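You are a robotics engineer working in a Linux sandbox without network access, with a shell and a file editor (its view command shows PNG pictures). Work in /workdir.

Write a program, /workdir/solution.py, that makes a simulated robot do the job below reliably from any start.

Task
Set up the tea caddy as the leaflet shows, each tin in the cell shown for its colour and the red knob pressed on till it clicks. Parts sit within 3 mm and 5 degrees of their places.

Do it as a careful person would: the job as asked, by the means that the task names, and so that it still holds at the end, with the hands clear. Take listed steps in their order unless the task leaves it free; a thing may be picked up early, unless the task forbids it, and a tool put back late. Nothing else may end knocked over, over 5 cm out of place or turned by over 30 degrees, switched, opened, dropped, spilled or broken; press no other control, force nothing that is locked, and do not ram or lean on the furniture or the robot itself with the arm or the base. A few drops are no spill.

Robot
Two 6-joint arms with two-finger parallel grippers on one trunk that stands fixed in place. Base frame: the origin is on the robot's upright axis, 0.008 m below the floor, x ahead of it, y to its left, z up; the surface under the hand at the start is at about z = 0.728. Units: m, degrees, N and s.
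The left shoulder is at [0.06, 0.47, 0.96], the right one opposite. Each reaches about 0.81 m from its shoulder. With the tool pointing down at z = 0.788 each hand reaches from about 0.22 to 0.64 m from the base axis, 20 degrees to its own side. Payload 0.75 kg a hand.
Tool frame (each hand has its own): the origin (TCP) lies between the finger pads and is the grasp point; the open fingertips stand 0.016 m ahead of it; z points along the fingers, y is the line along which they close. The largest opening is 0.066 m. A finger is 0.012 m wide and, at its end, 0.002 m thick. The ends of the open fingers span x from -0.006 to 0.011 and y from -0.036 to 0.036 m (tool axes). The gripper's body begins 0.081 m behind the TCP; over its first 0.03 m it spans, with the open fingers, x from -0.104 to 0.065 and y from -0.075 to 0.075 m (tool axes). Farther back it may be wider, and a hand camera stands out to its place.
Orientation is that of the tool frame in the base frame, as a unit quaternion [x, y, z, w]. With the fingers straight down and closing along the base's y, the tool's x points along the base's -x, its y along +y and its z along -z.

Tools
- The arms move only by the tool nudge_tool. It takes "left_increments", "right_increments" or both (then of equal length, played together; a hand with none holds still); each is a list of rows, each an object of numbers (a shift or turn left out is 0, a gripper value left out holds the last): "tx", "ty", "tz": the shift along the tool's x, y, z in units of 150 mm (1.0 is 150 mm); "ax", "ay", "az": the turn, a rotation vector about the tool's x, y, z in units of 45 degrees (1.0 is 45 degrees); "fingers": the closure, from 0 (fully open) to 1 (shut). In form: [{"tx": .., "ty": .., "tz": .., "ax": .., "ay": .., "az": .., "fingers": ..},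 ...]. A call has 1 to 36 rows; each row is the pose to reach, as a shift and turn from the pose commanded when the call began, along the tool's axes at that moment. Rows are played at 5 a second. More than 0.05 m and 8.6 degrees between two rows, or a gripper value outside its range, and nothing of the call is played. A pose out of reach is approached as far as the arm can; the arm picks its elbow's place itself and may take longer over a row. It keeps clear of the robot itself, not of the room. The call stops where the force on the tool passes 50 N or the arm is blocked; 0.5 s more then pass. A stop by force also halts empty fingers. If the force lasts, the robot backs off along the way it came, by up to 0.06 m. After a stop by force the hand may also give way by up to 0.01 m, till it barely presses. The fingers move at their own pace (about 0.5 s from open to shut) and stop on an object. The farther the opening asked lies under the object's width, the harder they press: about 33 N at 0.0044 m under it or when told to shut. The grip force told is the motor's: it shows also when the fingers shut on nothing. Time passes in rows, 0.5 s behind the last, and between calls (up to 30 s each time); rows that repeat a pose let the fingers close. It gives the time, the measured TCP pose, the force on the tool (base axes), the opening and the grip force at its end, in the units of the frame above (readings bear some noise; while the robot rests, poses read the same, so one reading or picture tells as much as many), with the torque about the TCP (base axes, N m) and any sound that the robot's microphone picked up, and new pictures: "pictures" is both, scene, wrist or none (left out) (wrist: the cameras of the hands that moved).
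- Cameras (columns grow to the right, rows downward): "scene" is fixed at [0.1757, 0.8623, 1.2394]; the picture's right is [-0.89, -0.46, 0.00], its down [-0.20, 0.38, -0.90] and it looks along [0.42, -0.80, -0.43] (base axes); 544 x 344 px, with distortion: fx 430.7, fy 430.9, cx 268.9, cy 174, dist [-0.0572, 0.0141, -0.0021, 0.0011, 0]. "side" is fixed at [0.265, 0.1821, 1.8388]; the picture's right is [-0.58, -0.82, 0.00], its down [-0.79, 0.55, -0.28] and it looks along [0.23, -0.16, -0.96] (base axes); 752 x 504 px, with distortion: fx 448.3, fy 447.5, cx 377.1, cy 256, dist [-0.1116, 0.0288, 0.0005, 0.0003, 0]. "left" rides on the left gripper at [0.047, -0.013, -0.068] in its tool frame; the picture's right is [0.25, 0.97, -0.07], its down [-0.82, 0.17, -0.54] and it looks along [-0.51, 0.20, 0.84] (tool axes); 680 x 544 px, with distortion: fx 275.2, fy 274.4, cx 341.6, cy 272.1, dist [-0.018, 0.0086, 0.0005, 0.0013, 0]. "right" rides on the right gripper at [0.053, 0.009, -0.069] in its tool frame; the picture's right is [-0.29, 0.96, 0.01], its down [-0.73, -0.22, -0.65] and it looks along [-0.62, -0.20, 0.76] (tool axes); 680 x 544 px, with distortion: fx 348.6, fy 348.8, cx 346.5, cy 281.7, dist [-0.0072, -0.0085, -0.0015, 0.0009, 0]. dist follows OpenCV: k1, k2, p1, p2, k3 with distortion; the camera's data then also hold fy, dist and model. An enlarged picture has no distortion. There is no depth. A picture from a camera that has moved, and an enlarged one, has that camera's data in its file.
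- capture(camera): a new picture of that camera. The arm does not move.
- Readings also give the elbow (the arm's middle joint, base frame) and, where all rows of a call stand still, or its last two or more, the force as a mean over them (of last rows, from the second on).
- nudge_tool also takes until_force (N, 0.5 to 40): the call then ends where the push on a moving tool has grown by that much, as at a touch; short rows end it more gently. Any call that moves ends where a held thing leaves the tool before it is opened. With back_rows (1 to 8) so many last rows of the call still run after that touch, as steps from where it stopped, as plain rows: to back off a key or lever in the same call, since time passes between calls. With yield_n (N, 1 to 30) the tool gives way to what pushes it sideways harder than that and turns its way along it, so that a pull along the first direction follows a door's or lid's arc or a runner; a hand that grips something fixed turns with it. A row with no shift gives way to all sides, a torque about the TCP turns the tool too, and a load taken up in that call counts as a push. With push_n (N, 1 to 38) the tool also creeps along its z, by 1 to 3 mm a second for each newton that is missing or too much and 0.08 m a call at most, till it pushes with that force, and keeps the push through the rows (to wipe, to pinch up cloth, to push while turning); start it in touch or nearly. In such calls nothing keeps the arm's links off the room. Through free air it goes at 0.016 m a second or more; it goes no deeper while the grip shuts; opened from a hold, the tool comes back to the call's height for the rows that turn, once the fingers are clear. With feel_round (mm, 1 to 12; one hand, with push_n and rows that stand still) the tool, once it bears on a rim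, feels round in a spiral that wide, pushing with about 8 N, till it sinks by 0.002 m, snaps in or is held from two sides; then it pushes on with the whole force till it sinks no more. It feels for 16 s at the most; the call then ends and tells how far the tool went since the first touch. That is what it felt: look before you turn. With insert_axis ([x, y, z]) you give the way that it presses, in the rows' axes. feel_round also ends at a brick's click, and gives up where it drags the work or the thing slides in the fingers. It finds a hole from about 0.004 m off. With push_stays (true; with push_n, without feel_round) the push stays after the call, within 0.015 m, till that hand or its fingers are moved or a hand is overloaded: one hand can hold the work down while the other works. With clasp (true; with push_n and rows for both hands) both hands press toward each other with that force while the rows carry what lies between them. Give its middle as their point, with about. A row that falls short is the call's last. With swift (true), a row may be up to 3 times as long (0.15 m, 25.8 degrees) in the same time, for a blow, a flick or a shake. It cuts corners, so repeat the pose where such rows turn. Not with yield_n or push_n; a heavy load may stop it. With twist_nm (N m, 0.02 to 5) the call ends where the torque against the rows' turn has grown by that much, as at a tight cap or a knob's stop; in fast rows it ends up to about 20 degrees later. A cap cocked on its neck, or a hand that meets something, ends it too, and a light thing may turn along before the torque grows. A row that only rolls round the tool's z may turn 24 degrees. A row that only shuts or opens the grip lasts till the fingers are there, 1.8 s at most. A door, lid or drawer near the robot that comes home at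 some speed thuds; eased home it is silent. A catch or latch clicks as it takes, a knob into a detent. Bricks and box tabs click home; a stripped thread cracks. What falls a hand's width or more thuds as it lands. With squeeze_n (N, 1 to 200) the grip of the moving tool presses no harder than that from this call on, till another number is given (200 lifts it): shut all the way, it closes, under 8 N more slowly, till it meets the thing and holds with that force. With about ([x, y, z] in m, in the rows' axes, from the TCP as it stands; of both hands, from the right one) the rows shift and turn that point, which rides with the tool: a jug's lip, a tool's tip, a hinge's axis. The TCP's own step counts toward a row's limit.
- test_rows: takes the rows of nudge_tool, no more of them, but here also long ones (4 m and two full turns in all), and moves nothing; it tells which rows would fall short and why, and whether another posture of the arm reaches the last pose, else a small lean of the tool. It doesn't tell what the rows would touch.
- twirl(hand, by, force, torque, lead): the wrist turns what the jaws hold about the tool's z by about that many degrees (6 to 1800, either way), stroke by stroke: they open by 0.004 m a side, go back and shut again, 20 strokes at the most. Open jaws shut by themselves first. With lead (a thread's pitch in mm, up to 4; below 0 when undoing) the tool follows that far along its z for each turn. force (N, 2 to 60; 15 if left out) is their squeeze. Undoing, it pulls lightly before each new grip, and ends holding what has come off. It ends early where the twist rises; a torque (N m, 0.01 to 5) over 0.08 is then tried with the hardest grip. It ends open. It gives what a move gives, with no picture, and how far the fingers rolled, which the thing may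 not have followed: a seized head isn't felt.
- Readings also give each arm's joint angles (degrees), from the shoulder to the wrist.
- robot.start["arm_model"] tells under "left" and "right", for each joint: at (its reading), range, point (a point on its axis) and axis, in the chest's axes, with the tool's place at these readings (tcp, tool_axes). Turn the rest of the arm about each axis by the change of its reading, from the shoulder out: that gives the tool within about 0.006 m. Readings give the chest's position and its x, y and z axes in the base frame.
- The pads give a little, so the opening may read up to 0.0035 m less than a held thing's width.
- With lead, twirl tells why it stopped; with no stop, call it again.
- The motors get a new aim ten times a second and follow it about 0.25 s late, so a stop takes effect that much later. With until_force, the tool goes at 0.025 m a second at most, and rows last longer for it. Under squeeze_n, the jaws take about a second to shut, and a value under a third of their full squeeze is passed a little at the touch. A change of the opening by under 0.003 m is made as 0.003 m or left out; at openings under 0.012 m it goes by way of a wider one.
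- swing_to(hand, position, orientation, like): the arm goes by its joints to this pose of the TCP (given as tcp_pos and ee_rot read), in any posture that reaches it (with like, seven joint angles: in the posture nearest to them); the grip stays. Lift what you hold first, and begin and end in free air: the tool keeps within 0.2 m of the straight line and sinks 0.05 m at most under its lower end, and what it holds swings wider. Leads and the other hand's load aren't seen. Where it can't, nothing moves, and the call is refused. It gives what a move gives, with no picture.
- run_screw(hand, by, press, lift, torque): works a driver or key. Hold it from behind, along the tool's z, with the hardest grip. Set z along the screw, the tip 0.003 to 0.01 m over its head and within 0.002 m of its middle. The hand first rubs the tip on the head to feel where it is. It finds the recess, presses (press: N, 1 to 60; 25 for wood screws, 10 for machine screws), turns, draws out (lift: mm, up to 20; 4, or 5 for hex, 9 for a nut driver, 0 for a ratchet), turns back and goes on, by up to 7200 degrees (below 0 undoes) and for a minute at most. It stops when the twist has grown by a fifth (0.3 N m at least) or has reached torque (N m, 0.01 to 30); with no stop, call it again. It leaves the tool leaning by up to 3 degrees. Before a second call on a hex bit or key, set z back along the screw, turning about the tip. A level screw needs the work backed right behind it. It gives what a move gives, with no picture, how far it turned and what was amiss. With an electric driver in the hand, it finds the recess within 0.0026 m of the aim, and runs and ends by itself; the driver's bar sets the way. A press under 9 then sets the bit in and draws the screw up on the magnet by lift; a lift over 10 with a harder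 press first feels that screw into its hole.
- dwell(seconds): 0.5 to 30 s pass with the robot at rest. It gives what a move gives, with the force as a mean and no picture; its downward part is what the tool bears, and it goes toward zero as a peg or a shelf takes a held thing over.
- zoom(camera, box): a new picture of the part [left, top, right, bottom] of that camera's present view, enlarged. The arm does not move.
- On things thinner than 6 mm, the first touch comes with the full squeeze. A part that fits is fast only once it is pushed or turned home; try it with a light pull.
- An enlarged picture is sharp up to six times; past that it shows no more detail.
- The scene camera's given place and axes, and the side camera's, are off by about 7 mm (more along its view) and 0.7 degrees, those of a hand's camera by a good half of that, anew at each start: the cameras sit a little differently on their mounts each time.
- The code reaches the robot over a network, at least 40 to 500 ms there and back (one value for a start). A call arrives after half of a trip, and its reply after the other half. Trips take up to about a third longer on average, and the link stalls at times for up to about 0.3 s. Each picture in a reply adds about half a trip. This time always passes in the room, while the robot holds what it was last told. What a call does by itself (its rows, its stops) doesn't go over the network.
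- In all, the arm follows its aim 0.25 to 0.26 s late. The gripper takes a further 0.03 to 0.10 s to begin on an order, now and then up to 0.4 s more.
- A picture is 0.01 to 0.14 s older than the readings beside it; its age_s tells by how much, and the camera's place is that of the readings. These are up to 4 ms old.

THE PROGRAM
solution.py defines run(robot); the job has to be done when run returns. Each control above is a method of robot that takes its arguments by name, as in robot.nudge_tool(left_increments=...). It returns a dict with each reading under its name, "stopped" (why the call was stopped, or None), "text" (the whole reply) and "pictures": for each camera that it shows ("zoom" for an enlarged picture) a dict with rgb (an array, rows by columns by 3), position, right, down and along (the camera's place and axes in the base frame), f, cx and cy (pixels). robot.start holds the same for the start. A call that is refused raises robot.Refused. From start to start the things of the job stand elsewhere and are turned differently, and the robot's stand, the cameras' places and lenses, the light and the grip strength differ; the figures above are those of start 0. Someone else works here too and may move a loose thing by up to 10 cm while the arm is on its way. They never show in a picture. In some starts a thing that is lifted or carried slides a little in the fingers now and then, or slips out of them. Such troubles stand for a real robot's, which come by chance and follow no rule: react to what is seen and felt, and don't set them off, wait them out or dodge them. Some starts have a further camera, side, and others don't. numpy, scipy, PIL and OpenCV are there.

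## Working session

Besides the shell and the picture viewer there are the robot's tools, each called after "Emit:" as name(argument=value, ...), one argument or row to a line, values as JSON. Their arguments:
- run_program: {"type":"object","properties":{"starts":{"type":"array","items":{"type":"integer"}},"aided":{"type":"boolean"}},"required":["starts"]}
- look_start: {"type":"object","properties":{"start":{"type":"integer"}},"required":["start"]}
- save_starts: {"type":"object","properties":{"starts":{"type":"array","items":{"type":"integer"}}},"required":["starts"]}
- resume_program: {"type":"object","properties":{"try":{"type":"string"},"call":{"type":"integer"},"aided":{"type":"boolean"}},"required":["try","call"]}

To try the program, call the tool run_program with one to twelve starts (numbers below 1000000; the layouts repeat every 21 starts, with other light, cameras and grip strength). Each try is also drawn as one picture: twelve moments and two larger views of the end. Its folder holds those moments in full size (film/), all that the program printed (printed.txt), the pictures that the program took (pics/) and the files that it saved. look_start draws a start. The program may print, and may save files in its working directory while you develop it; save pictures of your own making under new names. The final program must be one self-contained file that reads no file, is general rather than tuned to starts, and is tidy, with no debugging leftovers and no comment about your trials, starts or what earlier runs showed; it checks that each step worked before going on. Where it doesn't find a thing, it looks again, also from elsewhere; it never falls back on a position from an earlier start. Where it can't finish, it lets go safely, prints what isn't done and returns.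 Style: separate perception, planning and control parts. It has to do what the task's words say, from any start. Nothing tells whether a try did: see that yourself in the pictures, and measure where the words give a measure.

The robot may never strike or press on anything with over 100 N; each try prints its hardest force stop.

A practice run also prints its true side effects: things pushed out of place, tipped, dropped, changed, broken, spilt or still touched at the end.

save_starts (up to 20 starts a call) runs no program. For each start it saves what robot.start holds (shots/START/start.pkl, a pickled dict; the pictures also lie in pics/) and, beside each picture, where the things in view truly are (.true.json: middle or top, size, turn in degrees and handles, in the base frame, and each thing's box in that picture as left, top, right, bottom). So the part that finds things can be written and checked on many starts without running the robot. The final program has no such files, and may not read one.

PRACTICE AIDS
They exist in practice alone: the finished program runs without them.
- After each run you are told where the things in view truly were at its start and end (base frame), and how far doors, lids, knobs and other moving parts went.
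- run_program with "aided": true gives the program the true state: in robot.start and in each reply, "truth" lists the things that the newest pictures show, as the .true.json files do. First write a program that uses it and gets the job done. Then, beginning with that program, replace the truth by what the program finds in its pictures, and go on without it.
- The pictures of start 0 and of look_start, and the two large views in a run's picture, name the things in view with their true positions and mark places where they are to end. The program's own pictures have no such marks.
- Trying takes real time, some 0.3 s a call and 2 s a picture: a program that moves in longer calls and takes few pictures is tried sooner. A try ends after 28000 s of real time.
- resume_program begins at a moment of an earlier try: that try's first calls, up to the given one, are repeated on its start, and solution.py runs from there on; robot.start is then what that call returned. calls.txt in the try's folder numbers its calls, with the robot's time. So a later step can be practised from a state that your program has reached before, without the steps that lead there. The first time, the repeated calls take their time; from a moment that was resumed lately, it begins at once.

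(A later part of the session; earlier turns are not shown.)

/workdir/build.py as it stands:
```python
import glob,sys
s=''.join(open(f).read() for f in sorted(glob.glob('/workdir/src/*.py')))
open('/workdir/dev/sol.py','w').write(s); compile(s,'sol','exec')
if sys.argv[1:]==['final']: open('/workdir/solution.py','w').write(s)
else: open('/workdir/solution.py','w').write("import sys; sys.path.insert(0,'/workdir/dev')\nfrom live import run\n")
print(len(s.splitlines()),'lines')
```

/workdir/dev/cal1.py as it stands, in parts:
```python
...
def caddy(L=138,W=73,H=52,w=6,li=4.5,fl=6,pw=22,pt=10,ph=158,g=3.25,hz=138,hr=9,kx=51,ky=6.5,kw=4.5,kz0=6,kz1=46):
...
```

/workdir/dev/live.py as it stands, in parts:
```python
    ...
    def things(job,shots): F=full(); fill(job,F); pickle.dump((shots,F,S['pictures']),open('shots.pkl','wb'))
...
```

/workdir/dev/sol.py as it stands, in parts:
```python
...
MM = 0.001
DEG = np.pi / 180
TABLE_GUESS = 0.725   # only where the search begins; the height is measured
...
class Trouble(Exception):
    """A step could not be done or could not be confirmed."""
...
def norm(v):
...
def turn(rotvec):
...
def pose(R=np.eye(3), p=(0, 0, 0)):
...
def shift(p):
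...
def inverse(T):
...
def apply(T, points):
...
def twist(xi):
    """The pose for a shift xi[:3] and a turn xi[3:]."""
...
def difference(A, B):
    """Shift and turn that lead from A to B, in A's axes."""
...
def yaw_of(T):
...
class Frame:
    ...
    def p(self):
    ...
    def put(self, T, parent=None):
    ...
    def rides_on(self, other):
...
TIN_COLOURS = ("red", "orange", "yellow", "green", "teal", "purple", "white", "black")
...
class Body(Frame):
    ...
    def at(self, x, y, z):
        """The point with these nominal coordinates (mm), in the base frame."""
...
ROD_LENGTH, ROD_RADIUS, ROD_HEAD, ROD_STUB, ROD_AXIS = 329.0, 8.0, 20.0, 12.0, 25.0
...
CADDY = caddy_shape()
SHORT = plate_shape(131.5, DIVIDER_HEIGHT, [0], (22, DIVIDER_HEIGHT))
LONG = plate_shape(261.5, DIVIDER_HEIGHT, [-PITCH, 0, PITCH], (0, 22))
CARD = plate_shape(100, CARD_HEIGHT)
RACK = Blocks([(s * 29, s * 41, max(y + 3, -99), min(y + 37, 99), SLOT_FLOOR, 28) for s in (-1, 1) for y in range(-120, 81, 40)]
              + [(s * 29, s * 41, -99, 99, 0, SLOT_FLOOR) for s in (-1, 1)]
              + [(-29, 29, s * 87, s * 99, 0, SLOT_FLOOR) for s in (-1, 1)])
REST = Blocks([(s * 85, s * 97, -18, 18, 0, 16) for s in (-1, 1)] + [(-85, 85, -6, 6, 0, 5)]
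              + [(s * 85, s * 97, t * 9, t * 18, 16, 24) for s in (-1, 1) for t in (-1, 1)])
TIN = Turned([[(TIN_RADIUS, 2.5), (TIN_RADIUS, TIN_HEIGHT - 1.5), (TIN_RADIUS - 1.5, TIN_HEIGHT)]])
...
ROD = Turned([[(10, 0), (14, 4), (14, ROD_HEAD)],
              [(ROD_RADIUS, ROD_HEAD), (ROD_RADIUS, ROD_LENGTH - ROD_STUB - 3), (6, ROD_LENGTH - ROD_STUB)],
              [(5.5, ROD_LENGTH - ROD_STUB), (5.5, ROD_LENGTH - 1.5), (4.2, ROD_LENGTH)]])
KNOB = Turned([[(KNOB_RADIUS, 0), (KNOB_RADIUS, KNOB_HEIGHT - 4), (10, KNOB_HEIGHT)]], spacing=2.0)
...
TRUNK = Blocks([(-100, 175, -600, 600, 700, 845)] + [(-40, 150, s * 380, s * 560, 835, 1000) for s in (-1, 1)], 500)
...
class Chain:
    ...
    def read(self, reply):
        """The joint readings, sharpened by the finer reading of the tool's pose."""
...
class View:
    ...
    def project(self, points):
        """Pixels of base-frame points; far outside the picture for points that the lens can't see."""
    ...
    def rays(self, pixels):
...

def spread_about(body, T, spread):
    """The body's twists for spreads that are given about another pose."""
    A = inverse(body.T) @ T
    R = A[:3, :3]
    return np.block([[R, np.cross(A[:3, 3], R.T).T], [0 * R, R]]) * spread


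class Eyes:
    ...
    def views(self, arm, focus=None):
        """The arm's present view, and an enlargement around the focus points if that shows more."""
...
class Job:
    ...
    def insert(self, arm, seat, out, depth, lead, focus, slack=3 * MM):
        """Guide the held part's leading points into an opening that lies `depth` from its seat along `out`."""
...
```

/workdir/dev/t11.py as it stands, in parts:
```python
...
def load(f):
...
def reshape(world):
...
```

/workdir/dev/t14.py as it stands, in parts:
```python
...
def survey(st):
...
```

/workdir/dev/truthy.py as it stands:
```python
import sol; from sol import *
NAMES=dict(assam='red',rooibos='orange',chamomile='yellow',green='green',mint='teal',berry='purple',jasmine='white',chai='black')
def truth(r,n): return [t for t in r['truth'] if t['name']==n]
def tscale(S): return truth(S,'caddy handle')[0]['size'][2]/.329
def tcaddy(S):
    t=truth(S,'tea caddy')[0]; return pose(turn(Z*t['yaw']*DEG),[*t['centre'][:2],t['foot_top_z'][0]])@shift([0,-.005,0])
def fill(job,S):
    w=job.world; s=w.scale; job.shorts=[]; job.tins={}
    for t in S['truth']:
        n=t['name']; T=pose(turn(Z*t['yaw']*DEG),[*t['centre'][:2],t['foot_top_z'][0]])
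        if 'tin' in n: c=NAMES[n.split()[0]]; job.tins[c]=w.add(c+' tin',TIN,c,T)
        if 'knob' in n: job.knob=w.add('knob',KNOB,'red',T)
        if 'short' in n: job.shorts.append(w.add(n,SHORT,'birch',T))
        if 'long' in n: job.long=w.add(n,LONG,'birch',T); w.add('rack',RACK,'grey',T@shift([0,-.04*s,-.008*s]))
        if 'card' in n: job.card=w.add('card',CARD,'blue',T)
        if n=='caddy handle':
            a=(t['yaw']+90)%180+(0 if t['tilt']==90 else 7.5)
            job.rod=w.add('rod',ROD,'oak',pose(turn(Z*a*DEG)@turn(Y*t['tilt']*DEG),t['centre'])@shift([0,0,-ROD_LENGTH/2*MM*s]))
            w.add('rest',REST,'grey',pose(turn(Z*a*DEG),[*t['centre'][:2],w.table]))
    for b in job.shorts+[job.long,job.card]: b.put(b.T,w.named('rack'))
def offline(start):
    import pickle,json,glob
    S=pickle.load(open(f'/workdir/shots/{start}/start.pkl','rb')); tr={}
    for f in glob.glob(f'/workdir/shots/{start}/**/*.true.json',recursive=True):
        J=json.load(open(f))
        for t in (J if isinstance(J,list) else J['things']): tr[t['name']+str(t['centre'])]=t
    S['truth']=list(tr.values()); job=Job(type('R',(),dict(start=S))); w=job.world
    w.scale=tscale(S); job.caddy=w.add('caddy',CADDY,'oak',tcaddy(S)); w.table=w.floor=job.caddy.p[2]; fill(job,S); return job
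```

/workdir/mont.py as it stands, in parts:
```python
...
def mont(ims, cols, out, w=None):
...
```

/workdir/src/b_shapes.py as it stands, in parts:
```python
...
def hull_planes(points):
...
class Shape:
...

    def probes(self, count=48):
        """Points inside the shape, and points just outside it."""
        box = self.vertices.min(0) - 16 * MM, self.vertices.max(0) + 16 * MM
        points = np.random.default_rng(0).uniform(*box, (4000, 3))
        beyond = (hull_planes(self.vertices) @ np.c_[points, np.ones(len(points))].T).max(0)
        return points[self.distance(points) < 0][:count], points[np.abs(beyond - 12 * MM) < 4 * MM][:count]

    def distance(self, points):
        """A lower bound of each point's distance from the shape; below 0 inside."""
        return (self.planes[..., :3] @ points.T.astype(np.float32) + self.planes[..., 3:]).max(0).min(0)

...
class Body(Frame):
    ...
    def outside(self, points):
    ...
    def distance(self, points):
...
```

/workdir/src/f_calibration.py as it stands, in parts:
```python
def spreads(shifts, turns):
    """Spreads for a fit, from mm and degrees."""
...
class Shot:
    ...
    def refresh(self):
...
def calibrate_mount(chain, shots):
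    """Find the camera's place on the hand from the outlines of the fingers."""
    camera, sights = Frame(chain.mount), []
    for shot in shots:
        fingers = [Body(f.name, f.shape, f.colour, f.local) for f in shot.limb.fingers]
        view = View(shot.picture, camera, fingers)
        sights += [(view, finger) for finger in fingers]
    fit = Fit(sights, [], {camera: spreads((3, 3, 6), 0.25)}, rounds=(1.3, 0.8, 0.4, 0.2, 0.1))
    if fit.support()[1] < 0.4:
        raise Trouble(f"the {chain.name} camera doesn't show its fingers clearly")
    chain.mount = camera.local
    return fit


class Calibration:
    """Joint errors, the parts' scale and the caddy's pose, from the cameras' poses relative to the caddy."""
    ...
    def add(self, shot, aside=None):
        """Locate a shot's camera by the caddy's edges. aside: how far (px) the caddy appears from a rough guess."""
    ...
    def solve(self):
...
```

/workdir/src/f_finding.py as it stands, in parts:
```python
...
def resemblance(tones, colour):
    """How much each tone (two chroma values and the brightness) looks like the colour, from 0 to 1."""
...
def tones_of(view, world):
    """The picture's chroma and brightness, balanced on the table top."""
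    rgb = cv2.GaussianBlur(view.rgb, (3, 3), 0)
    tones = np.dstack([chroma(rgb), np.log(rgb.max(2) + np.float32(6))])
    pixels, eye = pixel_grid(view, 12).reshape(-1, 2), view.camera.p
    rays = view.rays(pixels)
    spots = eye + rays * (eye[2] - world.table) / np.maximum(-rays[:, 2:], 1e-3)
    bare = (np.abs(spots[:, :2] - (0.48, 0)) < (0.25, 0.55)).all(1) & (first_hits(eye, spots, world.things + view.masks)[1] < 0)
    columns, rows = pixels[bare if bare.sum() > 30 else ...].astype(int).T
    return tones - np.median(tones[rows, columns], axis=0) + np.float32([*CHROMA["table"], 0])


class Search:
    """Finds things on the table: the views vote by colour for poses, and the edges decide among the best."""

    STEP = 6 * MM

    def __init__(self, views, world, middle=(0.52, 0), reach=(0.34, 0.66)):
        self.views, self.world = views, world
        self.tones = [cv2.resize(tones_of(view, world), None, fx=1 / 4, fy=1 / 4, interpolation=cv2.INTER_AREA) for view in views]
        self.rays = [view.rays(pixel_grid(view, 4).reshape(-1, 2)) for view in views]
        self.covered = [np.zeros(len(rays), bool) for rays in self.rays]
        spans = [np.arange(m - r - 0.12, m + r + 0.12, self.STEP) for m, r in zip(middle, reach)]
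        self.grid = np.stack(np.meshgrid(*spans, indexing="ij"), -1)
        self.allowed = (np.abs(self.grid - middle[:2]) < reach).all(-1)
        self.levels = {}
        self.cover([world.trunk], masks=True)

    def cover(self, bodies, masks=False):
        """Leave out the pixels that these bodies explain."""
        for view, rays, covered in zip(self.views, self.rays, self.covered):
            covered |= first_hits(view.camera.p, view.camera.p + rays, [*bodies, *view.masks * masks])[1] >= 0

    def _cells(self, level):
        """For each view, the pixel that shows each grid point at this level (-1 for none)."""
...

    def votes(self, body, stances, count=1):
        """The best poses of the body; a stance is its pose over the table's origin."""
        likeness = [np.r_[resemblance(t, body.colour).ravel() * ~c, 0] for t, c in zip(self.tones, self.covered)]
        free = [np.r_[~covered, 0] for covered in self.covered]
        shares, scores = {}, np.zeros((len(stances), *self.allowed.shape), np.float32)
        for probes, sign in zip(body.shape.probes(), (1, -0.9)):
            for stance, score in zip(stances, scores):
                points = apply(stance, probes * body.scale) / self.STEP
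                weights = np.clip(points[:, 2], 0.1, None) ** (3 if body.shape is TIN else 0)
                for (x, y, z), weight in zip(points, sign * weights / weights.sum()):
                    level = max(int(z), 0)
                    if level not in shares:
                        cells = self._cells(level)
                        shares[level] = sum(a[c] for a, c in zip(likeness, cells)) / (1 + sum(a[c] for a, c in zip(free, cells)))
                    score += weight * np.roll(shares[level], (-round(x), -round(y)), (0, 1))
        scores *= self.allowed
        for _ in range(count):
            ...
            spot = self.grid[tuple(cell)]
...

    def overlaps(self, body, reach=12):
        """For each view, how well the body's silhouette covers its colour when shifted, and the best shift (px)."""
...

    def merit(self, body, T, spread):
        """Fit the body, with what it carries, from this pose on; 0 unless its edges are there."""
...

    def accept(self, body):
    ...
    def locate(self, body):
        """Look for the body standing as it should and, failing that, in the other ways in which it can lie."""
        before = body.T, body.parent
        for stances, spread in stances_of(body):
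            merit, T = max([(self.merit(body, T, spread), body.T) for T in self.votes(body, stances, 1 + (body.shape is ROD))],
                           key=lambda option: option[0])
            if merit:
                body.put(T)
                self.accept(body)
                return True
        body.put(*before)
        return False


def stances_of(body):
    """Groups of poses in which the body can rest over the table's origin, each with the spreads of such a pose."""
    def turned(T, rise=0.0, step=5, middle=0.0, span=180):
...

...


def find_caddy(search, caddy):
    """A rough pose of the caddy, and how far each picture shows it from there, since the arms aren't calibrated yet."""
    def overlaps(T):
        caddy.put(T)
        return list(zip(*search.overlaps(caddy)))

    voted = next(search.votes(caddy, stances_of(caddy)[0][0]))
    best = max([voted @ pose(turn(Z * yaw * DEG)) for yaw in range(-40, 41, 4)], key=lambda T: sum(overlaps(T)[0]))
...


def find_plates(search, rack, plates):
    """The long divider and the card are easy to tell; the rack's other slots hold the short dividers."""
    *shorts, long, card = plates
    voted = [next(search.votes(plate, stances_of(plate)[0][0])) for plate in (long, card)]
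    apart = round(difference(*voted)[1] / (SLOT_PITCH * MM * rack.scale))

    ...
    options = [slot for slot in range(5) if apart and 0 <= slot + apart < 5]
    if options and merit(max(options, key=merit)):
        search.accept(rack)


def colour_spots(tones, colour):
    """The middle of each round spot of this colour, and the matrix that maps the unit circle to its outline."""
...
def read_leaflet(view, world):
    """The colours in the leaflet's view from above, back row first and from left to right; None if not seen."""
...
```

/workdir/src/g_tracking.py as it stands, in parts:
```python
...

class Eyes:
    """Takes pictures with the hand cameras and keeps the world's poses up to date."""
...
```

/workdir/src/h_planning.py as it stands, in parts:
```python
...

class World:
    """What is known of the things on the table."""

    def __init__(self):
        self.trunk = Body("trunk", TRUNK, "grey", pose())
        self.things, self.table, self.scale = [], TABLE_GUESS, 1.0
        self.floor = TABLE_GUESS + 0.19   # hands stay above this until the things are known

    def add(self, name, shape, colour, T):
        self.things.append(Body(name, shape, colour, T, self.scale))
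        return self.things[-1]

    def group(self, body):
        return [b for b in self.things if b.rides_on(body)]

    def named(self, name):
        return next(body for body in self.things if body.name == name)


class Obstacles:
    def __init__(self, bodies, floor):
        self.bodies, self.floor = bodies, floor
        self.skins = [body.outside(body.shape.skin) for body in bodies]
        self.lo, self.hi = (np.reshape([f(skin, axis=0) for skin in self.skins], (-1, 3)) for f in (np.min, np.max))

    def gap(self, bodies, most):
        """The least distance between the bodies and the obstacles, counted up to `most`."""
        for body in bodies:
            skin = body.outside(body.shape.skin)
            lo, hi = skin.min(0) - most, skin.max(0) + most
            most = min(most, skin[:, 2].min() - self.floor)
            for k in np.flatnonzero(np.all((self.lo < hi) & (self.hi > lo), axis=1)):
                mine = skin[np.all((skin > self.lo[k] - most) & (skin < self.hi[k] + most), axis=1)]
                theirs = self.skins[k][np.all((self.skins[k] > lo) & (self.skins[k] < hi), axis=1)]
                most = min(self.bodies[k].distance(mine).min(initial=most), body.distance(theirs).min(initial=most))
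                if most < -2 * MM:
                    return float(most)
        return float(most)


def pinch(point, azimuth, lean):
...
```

```bash
cd /workdir && ls surveys runs | head -50 && cat dev/t11.py && cd dev && python3 - <<'E'
from t14 import *
shots,F,pics,w=survey(13)
mont([s.view.rgb[...,::-1] for s in shots]+[pics['side']['rgb'][...,::-1]],5,'/workdir/v/a.jpg',380)
E
```

```text
runs:
008_start0
008_start21
008_start42
008_start63
008_start84
018_start0
018_start11
018_start5
018_start8
019_start0
019_start11
019_start5
019_start8
020_start0
020_start13
020_start7
021_start0
022_start7
023_start7
024_start7
025_start7

surveys:
0.pkl
11.pkl
13.pkl
5.pkl
7.pkl
8.pkl
from hooks import *
G.log=open('/dev/null','w'); G.pics=G.dump=False
def load(f):
    views,bodies,world=pickle.load(open(f,'rb')); reshape(world); return views,bodies,world
def reshape(world):
    for b in world.things: b.shape={'caddy':CADDY,'knob':KNOB,'rod':ROD,'card':CARD,'short divider':SHORT,'long divider':LONG,'rack':RACK,'rest':REST}.get(b.name,TIN)
if __name__=='__main__':
  ims=[]
  for f in['022_start7/dump_0357','022_start7/dump_0360','022_start7/dump_0367','023_start7/dump_0404','023_start7/dump_0407','023_start7/dump_0400']:
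    views,bodies,world=load(f'/workdir/runs/{f}.pkl'); t=bodies[0] if '400' not in f else world.named('white tin')
    t.shape=Turned([[(TIN_RADIUS, 2.5), (TIN_RADIUS, 84.4), (TIN_RADIUS - 1.6, 86)]])
    fit=Fit([(x,t) for x in views],world.things,{t:spread_about(t,t.T@shift(.06*Z),spreads((2,2,2),(.5,.5,0)))},(1,.5,.2,.1,.05)); print(f,fit.support(t),(t.p[2]-world.table)/MM,np.arccos(t.T[2,2])/DEG)
    x=views[-1]; e=t.inside(x.camera.p); a=np.arctan2(e[1],e[0])+np.linspace(-1,1,200)
    zs=np.arange(90,-5,-.125); P=np.stack([np.c_[23.8*np.cos(a),23.8*np.sin(a),0*a+z] for z in zs])*MM
    im=x.colours(x.project(t.outside(P)))[...,::-1].copy()
    for z in range(0,91,5): cv2.line(im,(0,(90-z)*8),(20,(90-z)*8),(0,255,0)); cv2.putText(im,str(z),(22,(90-z)*8+4),0,.4,(0,255,0))
    ims.append(im)
  mont(ims,6,'/workdir/v/a.jpg')
```

View /workdir/v/a.jpg

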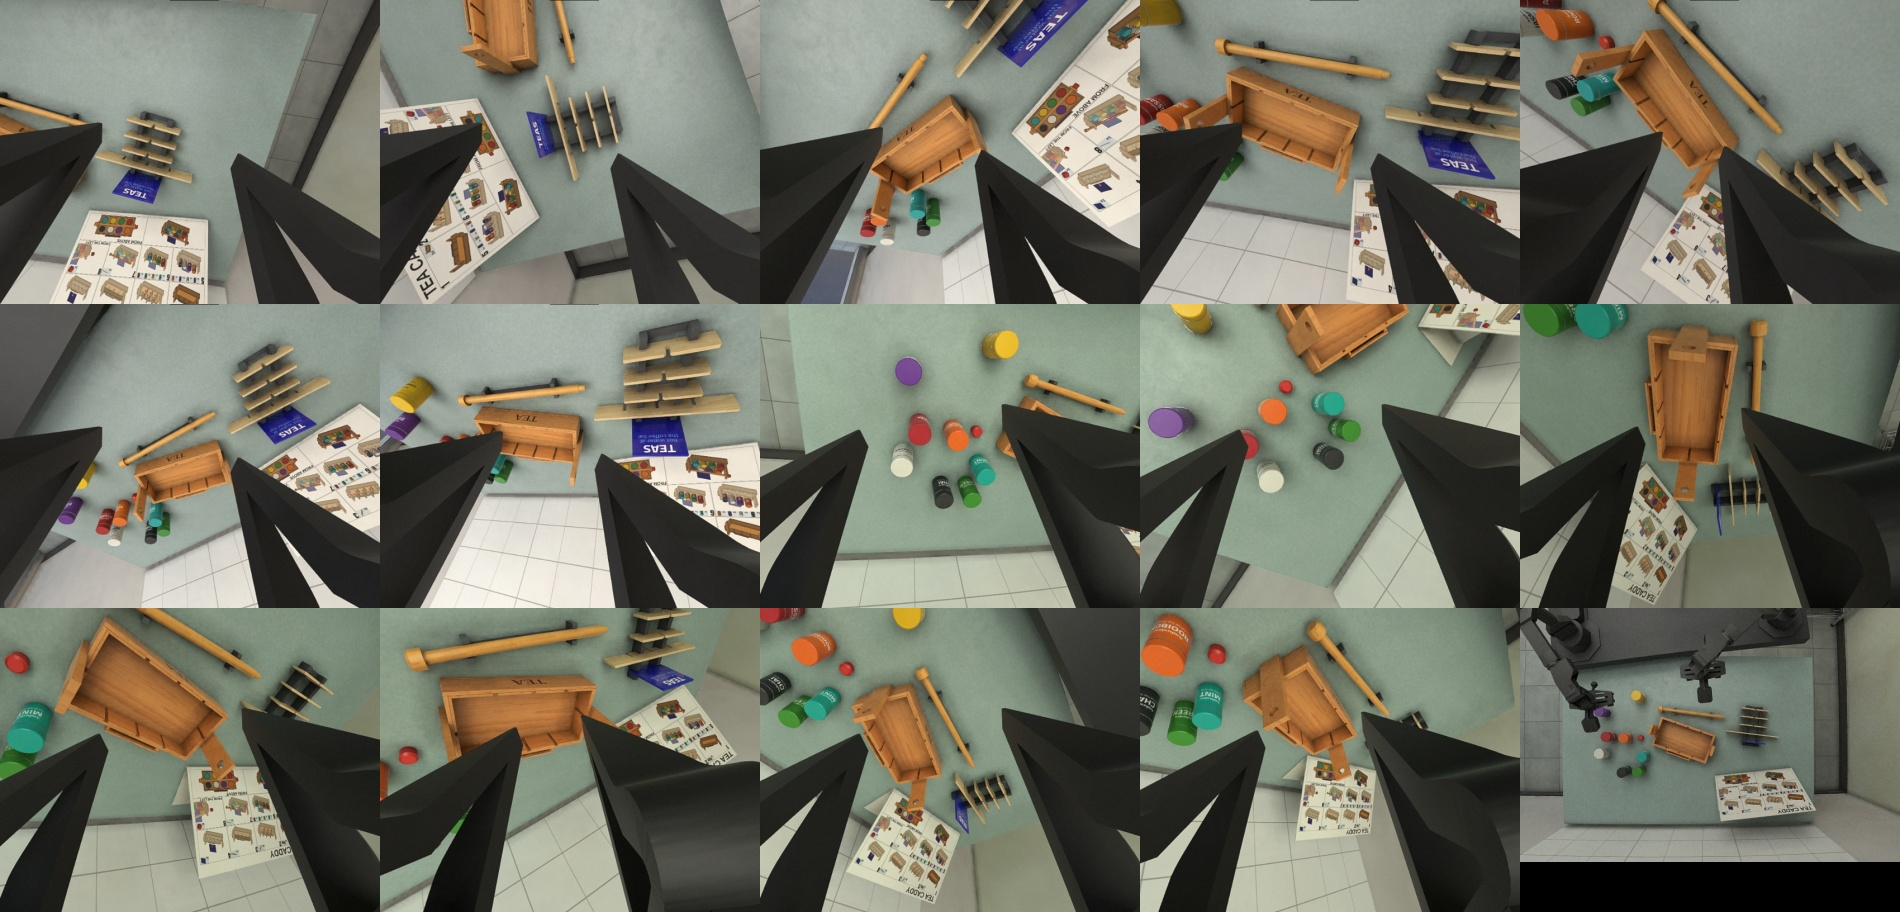

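```bash
cd /workdir && mkdir -p bak && cp -r src bak/3 && python3 - <<'E'
from dev.ed import *
f='src/f_finding.py'
sub(f,'''        self.covered = [np.zeros(len(rays), bool) for rays in self.rays]
''','''        self.covered = [self._paper(*seen) for seen in zip(views, self.tones, self.rays)]
''')
sub(f,'''    def cover(self, bodies, masks=False):''','''    def _paper(self, view, tones, rays):
        """The white areas that are too large for a tin, with what is printed on them."""
        white = (resemblance(tones, "white") > 0.3).astype(np.uint8)
        labels = cv2.connectedComponents(white)[1]
        depth = (view.camera.p[2] - self.world.table) / np.maximum(-rays[:, 2], 0.2)
        large = np.bincount(labels.ravel(), (4 * depth / view.focal[0]) ** 2) > 0.02
        return cv2.morphologyEx(white * large[labels], cv2.MORPH_CLOSE, np.ones((13, 13))).ravel() > 0

    def cover(self, bodies, masks=False):''')
cut(f,'    def votes(self, body','        likeness =','''    def vote(self, body, stances):
        """The best pose of the body; a stance is its pose over the table's origin."""
''')
sub(f,'(3 if body.shape is TIN else 0)','{TIN: 3, LONG: 2, CARD: 1}.get(body.shape, 0)')
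cut(f,'        scores *= self.allowed','    def overlaps','''        k, *cell = np.unravel_index(np.argmax(np.where(self.allowed, scores, -1)), scores.shape)
        return shift((*self.grid[tuple(cell)], self.world.table)) @ stances[k]

''')
cut(f,'        before = body.T, body.parent','def stances_of','''        before = body.T
        marker = self.world.card if body.shape is RACK and self.world.card.parent is body else body
        for stances, spread in stances_of(marker):
            voted = self.vote(marker, stances) @ inverse(marker.T) @ body.T
            middle = shift(apply(voted, body.shape.centre * body.scale))
            options = [voted] + [middle @ pose(turn(Z * np.pi)) @ inverse(middle) @ voted] * bool(voted[2, 2] < 0.5)
            merit, T = max([(self.merit(body, T, spread), body.T) for T in options], key=lambda option: option[0])
            if merit:
                body.put(T)
                return self.accept(body)
        body.put(before)


''')
sub(f,'next(search.votes(caddy, stances_of(caddy)[0][0]))','search.vote(caddy, stances_of(caddy)[0][0])')
sub(f,'next(search.votes(plate, stances_of(plate)[0][0]))','search.vote(plate, stances_of(plate)[0][0])')
sub(f,'def colour_spots','''def find_lost(search, world):
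    """Search for all things whose places aren't known."""
    search.cover([body for body in world.things if not body.lost])
    if world.rack.lost and all(plate.parent is None for plate in world.plates):
        find_plates(search, world.rack, world.plates)
    for body in world.things:
        if body.lost and body.parent is None and body is not world.rest:
            search.locate(body)
    if world.rest.lost and not world.rod.lost:
        middle, axis = world.rod.at(0, 0, ROD_LENGTH / 2), world.rod.T[:3, 2]
        under = pose(turn(Z * np.arctan2(axis[1], axis[0])), (*middle[:2], world.table))
        search.merit(world.rest, under, spreads((8, 8, 0.5), (0.1, 0.1, 5)))
        search.accept(world.rest)


def colour_spots''')
sub(f,'''    if options and merit(max(options, key=merit)):
        search.accept(rack)
''','''    if options and merit(max(options, key=merit)):
        return search.accept(rack)
    for plate in plates:
        plate.put(plate.T)
''')
f='src/h_planning.py'
cut(f,'class World:','class Obstacles')
open('src/d_world.py','w').write('''

class World:
    """What is known of the things on the table. They count as lost until they have been found."""

    def __init__(self):
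        self.things, self.table, self.scale = [], TABLE_GUESS, 1.0
        self.trunk = Body("trunk", TRUNK, "grey", pose())
        self.caddy, self.rack = self._add("caddy", CADDY, "oak"), self._add("rack", RACK, "grey")
        self.shorts = [self._add("short divider", SHORT, "birch") for _ in range(3)]
        self.long, self.card = self._add("long divider", LONG, "birch"), self._add("card", CARD, "blue")
        self.plates = [*self.shorts, self.long, self.card]
        self.rod, self.rest = self._add("rod", ROD, "oak"), self._add("rod's rest", REST, "grey")
        self.tins = {colour: self._add(colour + " tin", TIN, colour) for colour in TIN_COLOURS}
        self.knob = self._add("knob", KNOB, "red")

    def _add(self, name, shape, colour):
        self.things.append(Body(name, shape, colour, pose(turn(-Z * np.pi / 2))))
        self.things[-1].lost = True
        return self.things[-1]

    def measure(self):
        """The caddy tells the table's height and the size of all parts."""
        self.table, self.scale = self.caddy.p[2], self.caddy.scale
        for body in self.things:
            body.scale = self.scale

    @property
    def known(self):
        return [body for body in self.things if not body.lost]

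    @property
    def missing(self):
        return [body for body in self.things if body.lost]

    @property
    def small(self):
        """The tins and the knob, as far as they are loose on the table."""
        return [body for body in self.known if body.shape in (TIN, KNOB) and body.parent is None]

    @property
    def floor(self):
        """The hands stay above this height: over everything while something isn't found."""
        return self.table + (0.19 if self.missing else 0)

    def group(self, body):
        return [b for b in self.things if b.rides_on(body)]

    def lose(self, body):
        body.put(body.T)
        for b in self.group(body):
            b.lost = True
''')
f='src/f_calibration.py'
sub(f,'''    chain.mount = camera.local
    return fit
''','''    chain.mount = camera.local
''')
sub(f,'def spread_about','''def calibrate_arms(chains, shots, world):
    """Find the caddy, and by it the errors of both arms."""
    for shot in shots:
        shot.refresh()
    asides = find_caddy(Search([shot.view for shot in shots], world), world.caddy)
    calibration = Calibration(chains, world.caddy)
    for rough in (True, False, False):
        for shot, aside in zip(shots, asides):
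            calibration.add(shot, aside if rough else None)
        calibration.solve()
        for shot in shots:
            shot.refresh()
    if any(sum(shot.limb.chain is chain for shot in calibration.sightings) < 3 for chain in chains):
        raise Trouble("the caddy isn't seen clearly")
    world.caddy.lost = False
    world.measure()


def spread_about''')
open('dev/truthy.py','w').write('''import sol; from sol import *
NAMES=dict(assam='red',rooibos='orange',chamomile='yellow',green='green',mint='teal',berry='purple',jasmine='white',chai='black')
def truth(r,n): return [t for t in r['truth'] if t['name']==n]
def tscale(S): return truth(S,'caddy handle')[0]['size'][2]/.329
def tcaddy(S):
    t=truth(S,'tea caddy')[0]; return pose(turn(Z*t['yaw']*DEG),[*t['centre'][:2],t['foot_top_z'][0]])@shift([0,-.005,0])
def fill(w,S):
    s=w.caddy.scale=tscale(S); w.caddy.put(tcaddy(S)); w.measure(); shorts=list(w.shorts)
    for t in S['truth']:
        n=t['name']; T=pose(turn(Z*t['yaw']*DEG),[*t['centre'][:2],t['foot_top_z'][0]])
        if 'tin' in n: w.tins[NAMES[n.split()[0]]].put(T)
        if 'knob' in n: w.knob.put(T)
        if 'short' in n: shorts.pop().put(T)
        if 'long' in n: w.long.put(T); w.rack.put(T@shift([0,-.04*s,-.008*s]))
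        if 'card' in n: w.card.put(T)
        if n=='caddy handle':
            a=(t['yaw']+90)%180+(0 if t['tilt']==90 else 7.5)
            w.rod.put(pose(turn(Z*a*DEG)@turn(Y*t['tilt']*DEG),t['centre'])@shift([0,0,-ROD_LENGTH/2*MM*s]))
            w.rest.put(pose(turn(Z*a*DEG),[*t['centre'][:2],w.table]))
    for b in w.plates: b.put(b.T,w.rack)
    for b in w.things: b.lost=False
    return w
def saved(start):
    import pickle,json,glob
    S=pickle.load(open(f'/workdir/shots/{start}/start.pkl','rb')); tr={}
    for f in glob.glob(f'/workdir/shots/{start}/**/*.true.json',recursive=True):
        J=json.load(open(f))
        for t in (J if isinstance(J,list) else J['things']): tr[t['name']+str(t['centre'])]=t
    S['truth']=list(tr.values()); return S
def offline(start):
    S=saved(start); job=Job(type('R',(),dict(start=S))); fill(job.world,S); job.order='orange purple white black red green yellow teal'.split(); return job
''')
open('dev/t15.py','w').write('''from hooks import *
G.log=open('/dev/null','w'); G.pics=G.dump=False
def test(f):
    shots=pickle.load(open(f,'rb'))[0]; st=int(f.split('start')[-1].split('/')[0]) if 'runs' in f else int(f.split('/')[-1][:-4]); tw=fill(World(),saved(st%21))
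    t0=time.time(); chains=list({s.limb.chain.name:s.limb.chain for s in shots}.values())
    for c in chains: c.offsets=c.sag=np.zeros(6)
    w=World(); calibrate_arms(chains,shots,w); print('##',st,v(difference(tw.caddy.T,w.caddy.T)/U),'%.3f %.3f'%(w.scale,tw.scale),'%.1fs'%(time.time()-t0),end=' ')
    find_lost(Search([s.view for s in shots],w),w); A=tw.caddy.T@inverse(w.caddy.T)
    for b in w.things[1:]:
        e=min(norm(apply(A,b.p)-t.p) for t in tw.things if t.name==b.name)/MM
        if b.lost or e>5: print(b.name,'LOST' if b.lost else '%.0f'%e,end='; ')
    print('%.1fs'%(time.time()-t0),end=' ')
    R=[read_leaflet(s.view,w) for s in shots]; print({''.join(c[0] for c in r):R.count(r) for r in R if r},'%.1fs'%(time.time()-t0))
    return shots,w
if __name__=='__main__':
  for st in sys.argv[1:]: test(st)
''')
sub('src/f_finding.py','world.things + view.masks','world.known + view.masks')
E
python3 build.py; cd dev; (python3 t15.py ../surveys/{0,5,7}.pkl & python3 t15.py ../surveys/{8,11,13}.pkl; wait)
```

```text
1955 linesTraceback (most recent call last):
  File "<stdin>", line 122, in <module>
  File "/workdir/dev/ed.py", line 2, in sub
    f='/workdir/'+f; s=open(f).read(); assert a in s,(f,a); open(f,'w').write(s.replace(a,b) if n==0 else s.replace(a,b,n))
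                                              ^^^^^^
AssertionError: ('/workdir/src/f_calibration.py', 'def spread_about')
Traceback (most recent call last):
  File "/workdir/dev/t15.py", line 33, in <module>
    for st in sys.argv[1:]: test(st)
                            ~~~~^^^^
  File "/workdir/dev/t15.py", line 4, in test
    shots,F,pics,tw=survey(st); t0=time.time(); chains=list({s.limb.chain.name:s.limb.chain for s in shots}.values()); was=[c.offsets.copy() for c in chains]
                    ~~~~~~^^^^
  File "/workdir/dev/t14.py", line 3, in survey
    shots,F,pics=pickle.load(open(f'/workdir/surveys/{st}.pkl','rb'))
                             ~~~~^^^^^^^^^^^^^^^^^^^^^^^^^^^^^^^^^^^
FileNotFoundError: [Errno 2] No such file or directory: '/workdir/surveys/../surveys/0.pkl.pkl'
Traceback (most recent call last):
  File "/workdir/dev/t15.py", line 33, in <module>
    for st in sys.argv[1:]: test(st)
                            ~~~~^^^^
  File "/workdir/dev/t15.py", line 4, in test
    shots,F,pics,tw=survey(st); t0=time.time(); chains=list({s.limb.chain.name:s.limb.chain for s in shots}.values()); was=[c.offsets.copy() for c in chains]
                    ~~~~~~^^^^
  File "/workdir/dev/t14.py", line 3, in survey
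    shots,F,pics=pickle.load(open(f'/workdir/surveys/{st}.pkl','rb'))
                             ~~~~^^^^^^^^^^^^^^^^^^^^^^^^^^^^^^^^^^^
FileNotFoundError: [Errno 2] No such file or directory: '/workdir/surveys/../surveys/8.pkl.pkl'
```

```bash
cd /workdir && mv src/f_calibration.py src/g_calibration.py && python3 - <<'E'
from dev.ed import *
s=open('src/g_tracking.py').read(); i=s.index('def spread_about'); j=s.index('class Eyes')
app('src/e_vision.py','\n\n'+s[i:j].rstrip()+'\n'); cut('src/g_tracking.py','def spread_about','class Eyes')
app('src/g_calibration.py','''

def calibrate_arms(chains, shots, world):
    """Find the caddy, and by it the errors of both arms."""
    for shot in shots:
        shot.refresh()
    asides = find_caddy(Search([shot.view for shot in shots], world), world.caddy)
    calibration = Calibration(chains, world.caddy)
    for rough in (True, False, False):
        for shot, aside in zip(shots, asides):
            calibration.add(shot, aside if rough else None)
        calibration.solve()
        for shot in shots:
            shot.refresh()
    if any(sum(shot.limb.chain is chain for shot in calibration.sightings) < 3 for chain in chains):
        raise Trouble("the caddy isn't seen clearly")
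    world.caddy.lost = False
    world.measure()
''')
open('dev/truthy.py','w').write('''import sol; from sol import *
NAMES=dict(assam='red',rooibos='orange',chamomile='yellow',green='green',mint='teal',berry='purple',jasmine='white',chai='black')
def truth(r,n): return [t for t in r['truth'] if t['name']==n]
def tscale(S): return truth(S,'caddy handle')[0]['size'][2]/.329
def tcaddy(S):
    t=truth(S,'tea caddy')[0]; return pose(turn(Z*t['yaw']*DEG),[*t['centre'][:2],t['foot_top_z'][0]])@shift([0,-.005,0])
def fill(w,S):
    s=w.caddy.scale=tscale(S); w.caddy.put(tcaddy(S)); w.measure(); shorts=list(w.shorts)
    for t in S['truth']:
        n=t['name']; T=pose(turn(Z*t['yaw']*DEG),[*t['centre'][:2],t['foot_top_z'][0]])
        if 'tin' in n: w.tins[NAMES[n.split()[0]]].put(T)
        if 'knob' in n: w.knob.put(T)
        if 'short' in n: shorts.pop().put(T)
        if 'long' in n: w.long.put(T); w.rack.put(T@shift([0,-.04*s,-.008*s]))
        if 'card' in n: w.card.put(T)
        if n=='caddy handle':
            a=(t['yaw']+90)%180+(0 if t['tilt']==90 else 7.5)
            w.rod.put(pose(turn(Z*a*DEG)@turn(Y*t['tilt']*DEG),t['centre'])@shift([0,0,-ROD_LENGTH/2*MM*s]))
            w.rest.put(pose(turn(Z*a*DEG),[*t['centre'][:2],w.table]))
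    for b in w.plates: b.put(b.T,w.rack)
    for b in w.things: b.lost=False
    return w
def saved(start):
    import pickle,json,glob
    S=pickle.load(open(f'/workdir/shots/{start}/start.pkl','rb')); tr={}
    for f in glob.glob(f'/workdir/shots/{start}/**/*.true.json',recursive=True):
        J=json.load(open(f))
        for t in (J if isinstance(J,list) else J['things']): tr[t['name']+str(t['centre'])]=t
    S['truth']=list(tr.values()); return S
def offline(start):
    S=saved(start); job=Job(type('R',(),dict(start=S))); fill(job.world,S); job.order='orange purple white black red green yellow teal'.split(); return job
''')
open('dev/t15.py','w').write('''import sys,pickle,time; from truthy import *
def v(x): return '['+' '.join(f'{k:.1f}' for k in x)+']'
U=spreads(1,1)
def test(f):
    shots=pickle.load(open(f,'rb'))[0]; st=int(f.split('start')[-1].split('/')[0]) if 'runs' in f else int(f.split('/')[-1][:-4]); tw=fill(World(),saved(st%21))
    t0=time.time(); chains=list({s.limb.chain.name:s.limb.chain for s in shots}.values())
    for c in chains: c.offsets=c.sag=np.zeros(6)
    w=World(); calibrate_arms(chains,shots,w); print('##',st,v(difference(tw.caddy.T,w.caddy.T)/U),'%.3f %.3f'%(w.scale,tw.scale),'%.1fs'%(time.time()-t0),end=' ')
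    find_lost(Search([s.view for s in shots],w),w); A=tw.caddy.T@inverse(w.caddy.T)
    for b in w.things[1:]:
        e=min(norm(apply(A,b.p)-t.p) for t in tw.things if t.name==b.name)/MM
        if b.lost or e>5: print(b.name,'LOST' if b.lost else '%.0f'%e,end='; ')
    print('%.1fs'%(time.time()-t0),end=' ')
    R=[read_leaflet(s.view,w) for s in shots]; print({''.join(c[0] for c in r):R.count(r) for r in R if r},'%.1fs'%(time.time()-t0))
    return shots,w
if __name__=='__main__':
  for st in sys.argv[1:]: test(st)
''')
sub('src/f_finding.py','world.things + view.masks','world.known + view.masks')
E
python3 build.py; cd dev; (python3 t15.py ../surveys/{0,5,7}.pkl >/tmp/a & python3 t15.py ../surveys/{8,11,13}.pkl >/tmp/b; wait; cat /tmp/a /tmp/b)
```

```text
1973 lines
## 0 [-0.8 0.4 -0.8 0.0 0.0 0.2] 1.062 1.061 4.9s rod's rest 5; 13.1s {'opwbrgyt': 3} 14.5s
## 5 [2.1 3.6 -0.4 0.0 0.0 0.7] 1.003 1.000 4.7s rack LOST; short divider 75; long divider 104; rod's rest 6; white tin 674; 15.0s {'opwbrgyt': 4} 16.4s
## 7 [-1.7 2.0 1.0 0.0 0.0 -0.4] 0.926 0.927 4.8s teal tin 5; 13.0s {'opwbrgyt': 9} 14.4s
## 8 [0.8 -1.9 -2.8 0.0 0.0 -0.2] 1.024 1.021 4.9s 12.6s {'opwbrgyt': 4} 14.0s
## 11 [-11.1 -0.6 0.4 0.0 0.0 1.0] 1.054 1.055 4.6s knob LOST; 12.4s {'opwbrgyt': 4} 13.8s
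## 13 [0.9 -5.8 -0.1 0.0 0.0 0.0] 1.002 1.003 4.9s rack LOST; short divider 77; long divider LOST; white tin 954; 15.8s {'opwbrgyt': 1} 17.1s
```

```bash
cd /workdir/dev; cat > t17.py <<'E'
from t15 import *
sys.path.insert(0,'/workdir'); from mont import mont
def prep(f):
    shots=pickle.load(open(f,'rb'))[0]; st=int(f.split('start')[-1].split('/')[0]) if 'runs' in f else int(f.split('/')[-1][:-4]); tw=fill(World(),saved(st%21))
    chains=list({s.limb.chain.name:s.limb.chain for s in shots}.values())
    for c in chains: c.offsets=c.sag=np.zeros(6)
    w=World(); calibrate_arms(chains,shots,w); S=Search([s.view for s in shots],w); S.cover([w.caddy]); return shots,w,tw,S
def show(S,colour,ks):
    out=[]
    for k in ks:
        im=cv2.resize(S.views[k].rgb[...,::-1],None,fx=.25,fy=.25,interpolation=cv2.INTER_AREA)//2; r=resemblance(S.tones[k],colour)
        im[...,1]=np.maximum(im[...,1],r*255); im[...,0]=np.maximum(im[...,0],S.covered[k].reshape(r.shape)*200); out.append(im)
    return out
if __name__=='__main__':
    ims=[]
    for st in(5,13):
        shots,w,tw,S=prep(f'../surveys/{st}.pkl')
        for b,t in((w.long,tw.long),(w.card,tw.card),(w.tins['white'],tw.tins['white'])): print(st,b.name,v(difference(t.T,S.vote(b,stances_of(b)[0][0]))/U))
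        ims+=show(S,'white',[0,2,5,7,8,9,12])+show(S,'birch',[0,1,2,3,5,6,10])
    mont(ims,7,'/workdir/v/a.jpg',255)
E
python3 t17.py
```

```text
5 long divider [19.2 6.7 -0.4 0.0 0.0 -2.0]
5 card [3.8 18.6 -0.4 0.0 0.0 -23.0]
5 white tin [8.1 20.5 -0.4 0.0 0.0 161.0]
13 long divider [20.9 -5.1 -0.1 0.0 0.0 -1.0]
13 card [4.6 -6.1 -0.1 0.0 0.0 -1.0]
13 white tin [-911.0 -61.0 0.9 0.0 0.0 107.0]
```

View /workdir/v/a.jpg

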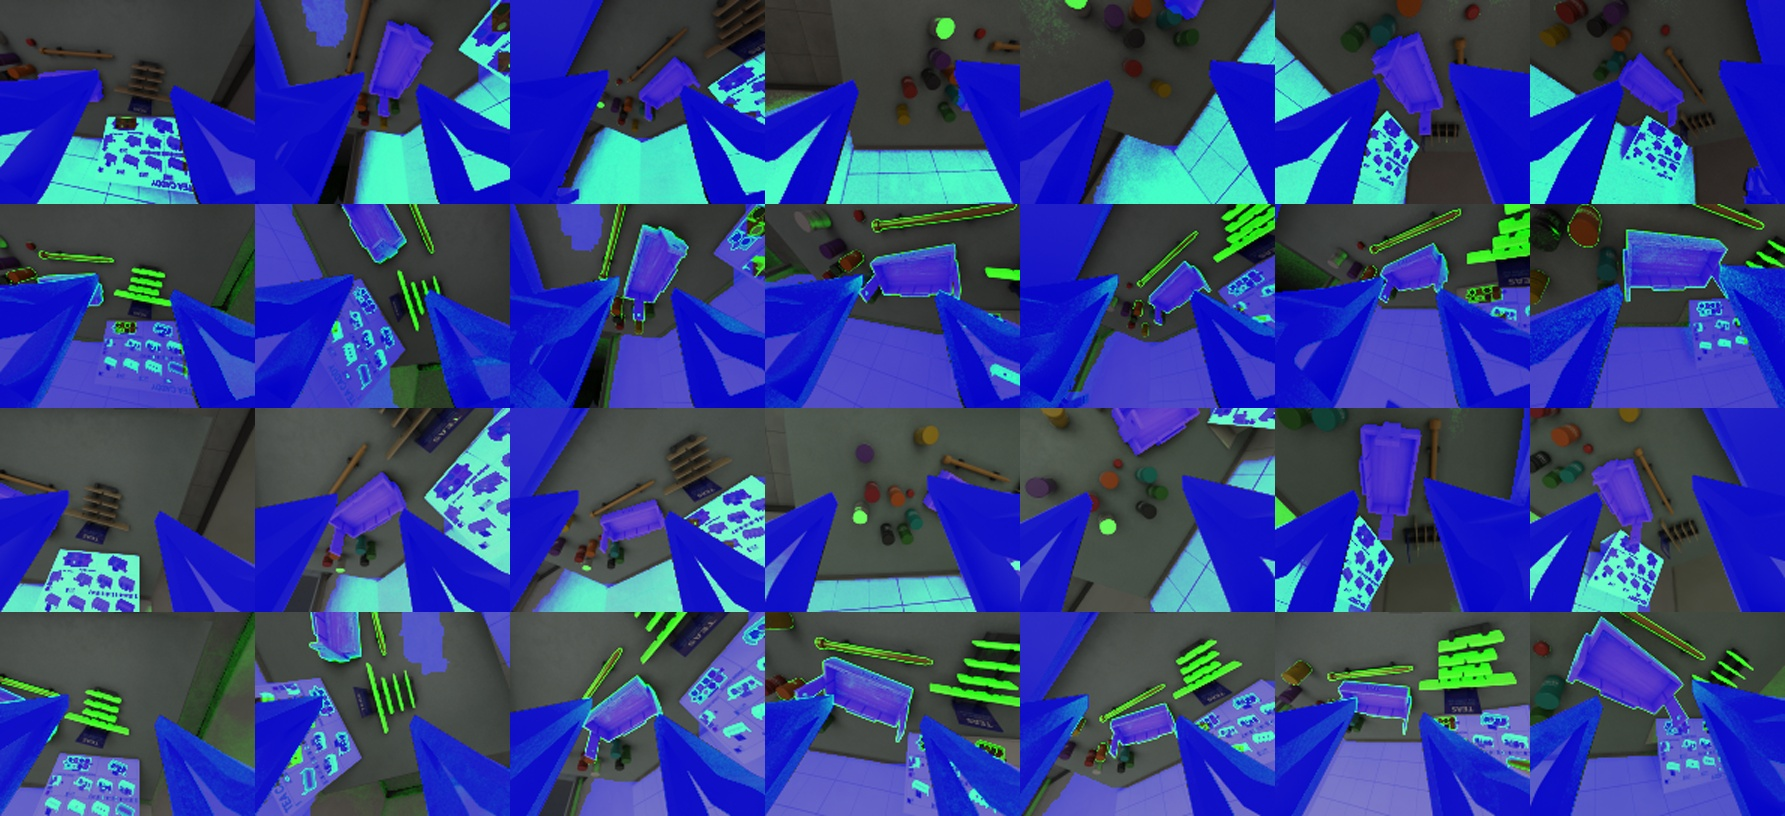

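```bash
cd /workdir && python3 - <<'E'
from dev.ed import *
cut('src/b_shapes.py','    def probes(self','    def distance(self, points):\n        """A lower')
f='src/f_finding.py'
cut(f,'    def vote(self, body','    def merit(self','''    def vote(self, body, stances):
        """The best pose of the body; a stance is its pose over the table's origin."""
        likeness = [np.r_[resemblance(t, body.colour).ravel() * ~c, 0] for t, c in zip(self.tones, self.covered)]
        free = [np.r_[~covered, 0] for covered in self.covered]
        shares, scores = {}, np.zeros((len(stances), *self.allowed.shape), np.float32)
        for probes, weight in zip(probes_of(body, stances[0]), (1, -0.8)):
            for stance, score in zip(stances, scores):
                for x, y, z in apply(stance, probes) / self.STEP:
                    level = max(int(z), 0)
                    if level not in shares:
                        cells = self._cells(level)
                        shares[level] = sum(a[c] for a, c in zip(likeness, cells)) / (1 + sum(a[c] for a, c in zip(free, cells)))
                    score += weight / len(probes) * np.roll(shares[level], (-round(x), -round(y)), (0, 1))
        k, *cell = np.unravel_index(np.argmax(np.where(self.allowed, scores, -1)), scores.shape)
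        return shift((*self.grid[tuple(cell)], self.world.table)) @ stances[k]

    def _gains(self, colour):
        return [np.float32((resemblance(tones, colour) - 0.4) * ~covered.reshape(tones.shape[:2]))
                for tones, covered in zip(self.tones, self.covered)]

    def overlaps(self, bodies, gains, reach=0):
        """For each view, how well the silhouettes cover their colour when shifted, and the best shift (px)."""
        solids = [body.outside(solid) for body in bodies for solid in body.shape.solids]
        points, ends = np.vstack(solids), np.cumsum(list(map(len, solids)))[:-1]
        for view, gain in zip(self.views, gains):
            silhouette = np.zeros(np.add(gain.shape, 2 * reach), np.float32)
            pixels = np.clip((view.project(points) + 0.5) / 4 + reach, -999, 999).astype(np.int32)
            for part in np.split(pixels, ends):
                cv2.fillConvexPoly(silhouette, cv2.convexHull(part), 1)
            scores = cv2.matchTemplate(silhouette, gain, cv2.TM_CCORR) if reach else (silhouette * gain).sum(keepdims=True)
            _, score, _, corner = cv2.minMaxLoc(scores)
            yield score, 4.0 * (reach - np.array(corner))

    def polish(self, body, T):
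        """Shift and turn the body on the table until its silhouette covers its colour best."""
        gains = self._gains(body.colour)

        def score(T):
            body.put(T, body.parent)
            return sum(score for score, _ in self.overlaps([body], gains))

        for step in (12 * MM, 12 * MM, 6 * MM, 3 * MM):
            for move in ((step, 0, 0, 0, 0, 0), (0, step, 0, 0, 0, 0), (0, 0, 0, 0, 0, 0.6 * step / body.shape.radius)):
                middle = pose(turn(Z * yaw_of(T @ pose(turn(Z * np.pi / 2)))), apply(T, body.shape.centre * body.scale))
                T = max([middle @ twist(sign * np.array(move)) @ inverse(middle) @ T for sign in (0, -1, 1)], key=score)
        return T

    def guess(self, body, stances):
        before, T = body.local, self.vote(body, stances)
        T = T if body.shape in (TIN, KNOB) else self.polish(body, T)
        body.local = before
        return T

''')
sub(f,'_gains','gains',0)
sub(f,'voted = self.vote(marker, stances) @','voted = self.guess(marker, stances) @')
sub(f,'search.vote(plate, stances_of(plate)[0][0])','search.guess(plate, stances_of(plate)[0][0])')
sub(f,'search.overlaps(caddy)))\n\n    voted =','search.overlaps([caddy], gains, 12)))\n\n    gains, voted = search.gains(caddy.colour),')
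sub(f,'class Search:','''def probes_of(body, stance, count=48):
    """Points in the body's upper part, and points close beside it, in its own frame."""
    shape = body.shape
    placed = apply(stance, shape.vertices)
    lo, hi = placed.min(0) - (0.016, 0.016, 0), placed.max(0) + (0.016, 0.016, 0)
    lo[2] = hi[2] - (4 * MM if shape is TIN and stance[2, 2] > 0.5 else 0.7 * (hi[2] - lo[2]))
    points = np.random.default_rng(0).uniform(lo, hi, (3000, 3))
    beside = (hull_planes(placed[:, :2]) @ np.c_[points[:, :2], np.ones(len(points))].T).max(0)
    points = apply(inverse(stance), points)
    return [body.scale * points[chosen][:count] for chosen in (shape.distance(points) < 0, np.abs(beside - 0.01) < 0.005)]


class Search:''')
E
python3 build.py; cd dev; (python3 t15.py ../surveys/{0,5,7}.pkl >/tmp/a & python3 t15.py ../surveys/{8,11,13}.pkl >/tmp/b; wait; cat /tmp/a /tmp/b)
```

```text
2002 lines
## 0 [-0.8 0.4 -0.8 0.0 0.0 0.2] 1.062 1.061 4.0s rod's rest 5; 11.2s {'opwbrgyt': 3} 12.6s
## 5 [2.2 3.5 -0.4 0.0 0.0 0.7] 1.003 1.000 3.8s rack 5; short divider 8; long divider 6; rod's rest 6; 10.9s {'opwbrgyt': 4} 12.2s
## 7 [-1.8 2.1 1.2 0.0 0.0 -0.4] 0.926 0.927 3.8s rack LOST; long divider 328; card LOST; teal tin 5; 12.1s {'opwbrgyt': 9} 13.5s
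## 8 [0.7 -1.9 -2.9 0.0 0.0 -0.2] 1.024 1.021 4.0s 10.9s {'opwbrgyt': 4} 12.2s
## 11 [-11.1 -0.6 0.3 0.0 0.0 1.0] 1.054 1.055 3.8s rack LOST; short divider 80; long divider 58; knob LOST; 11.5s {'opwbrgyt': 4} 12.8s
## 13 [0.9 -5.8 -0.1 0.0 0.0 0.0] 1.002 1.003 3.9s 11.5s {'opwbrgyt': 1} 12.9s
```

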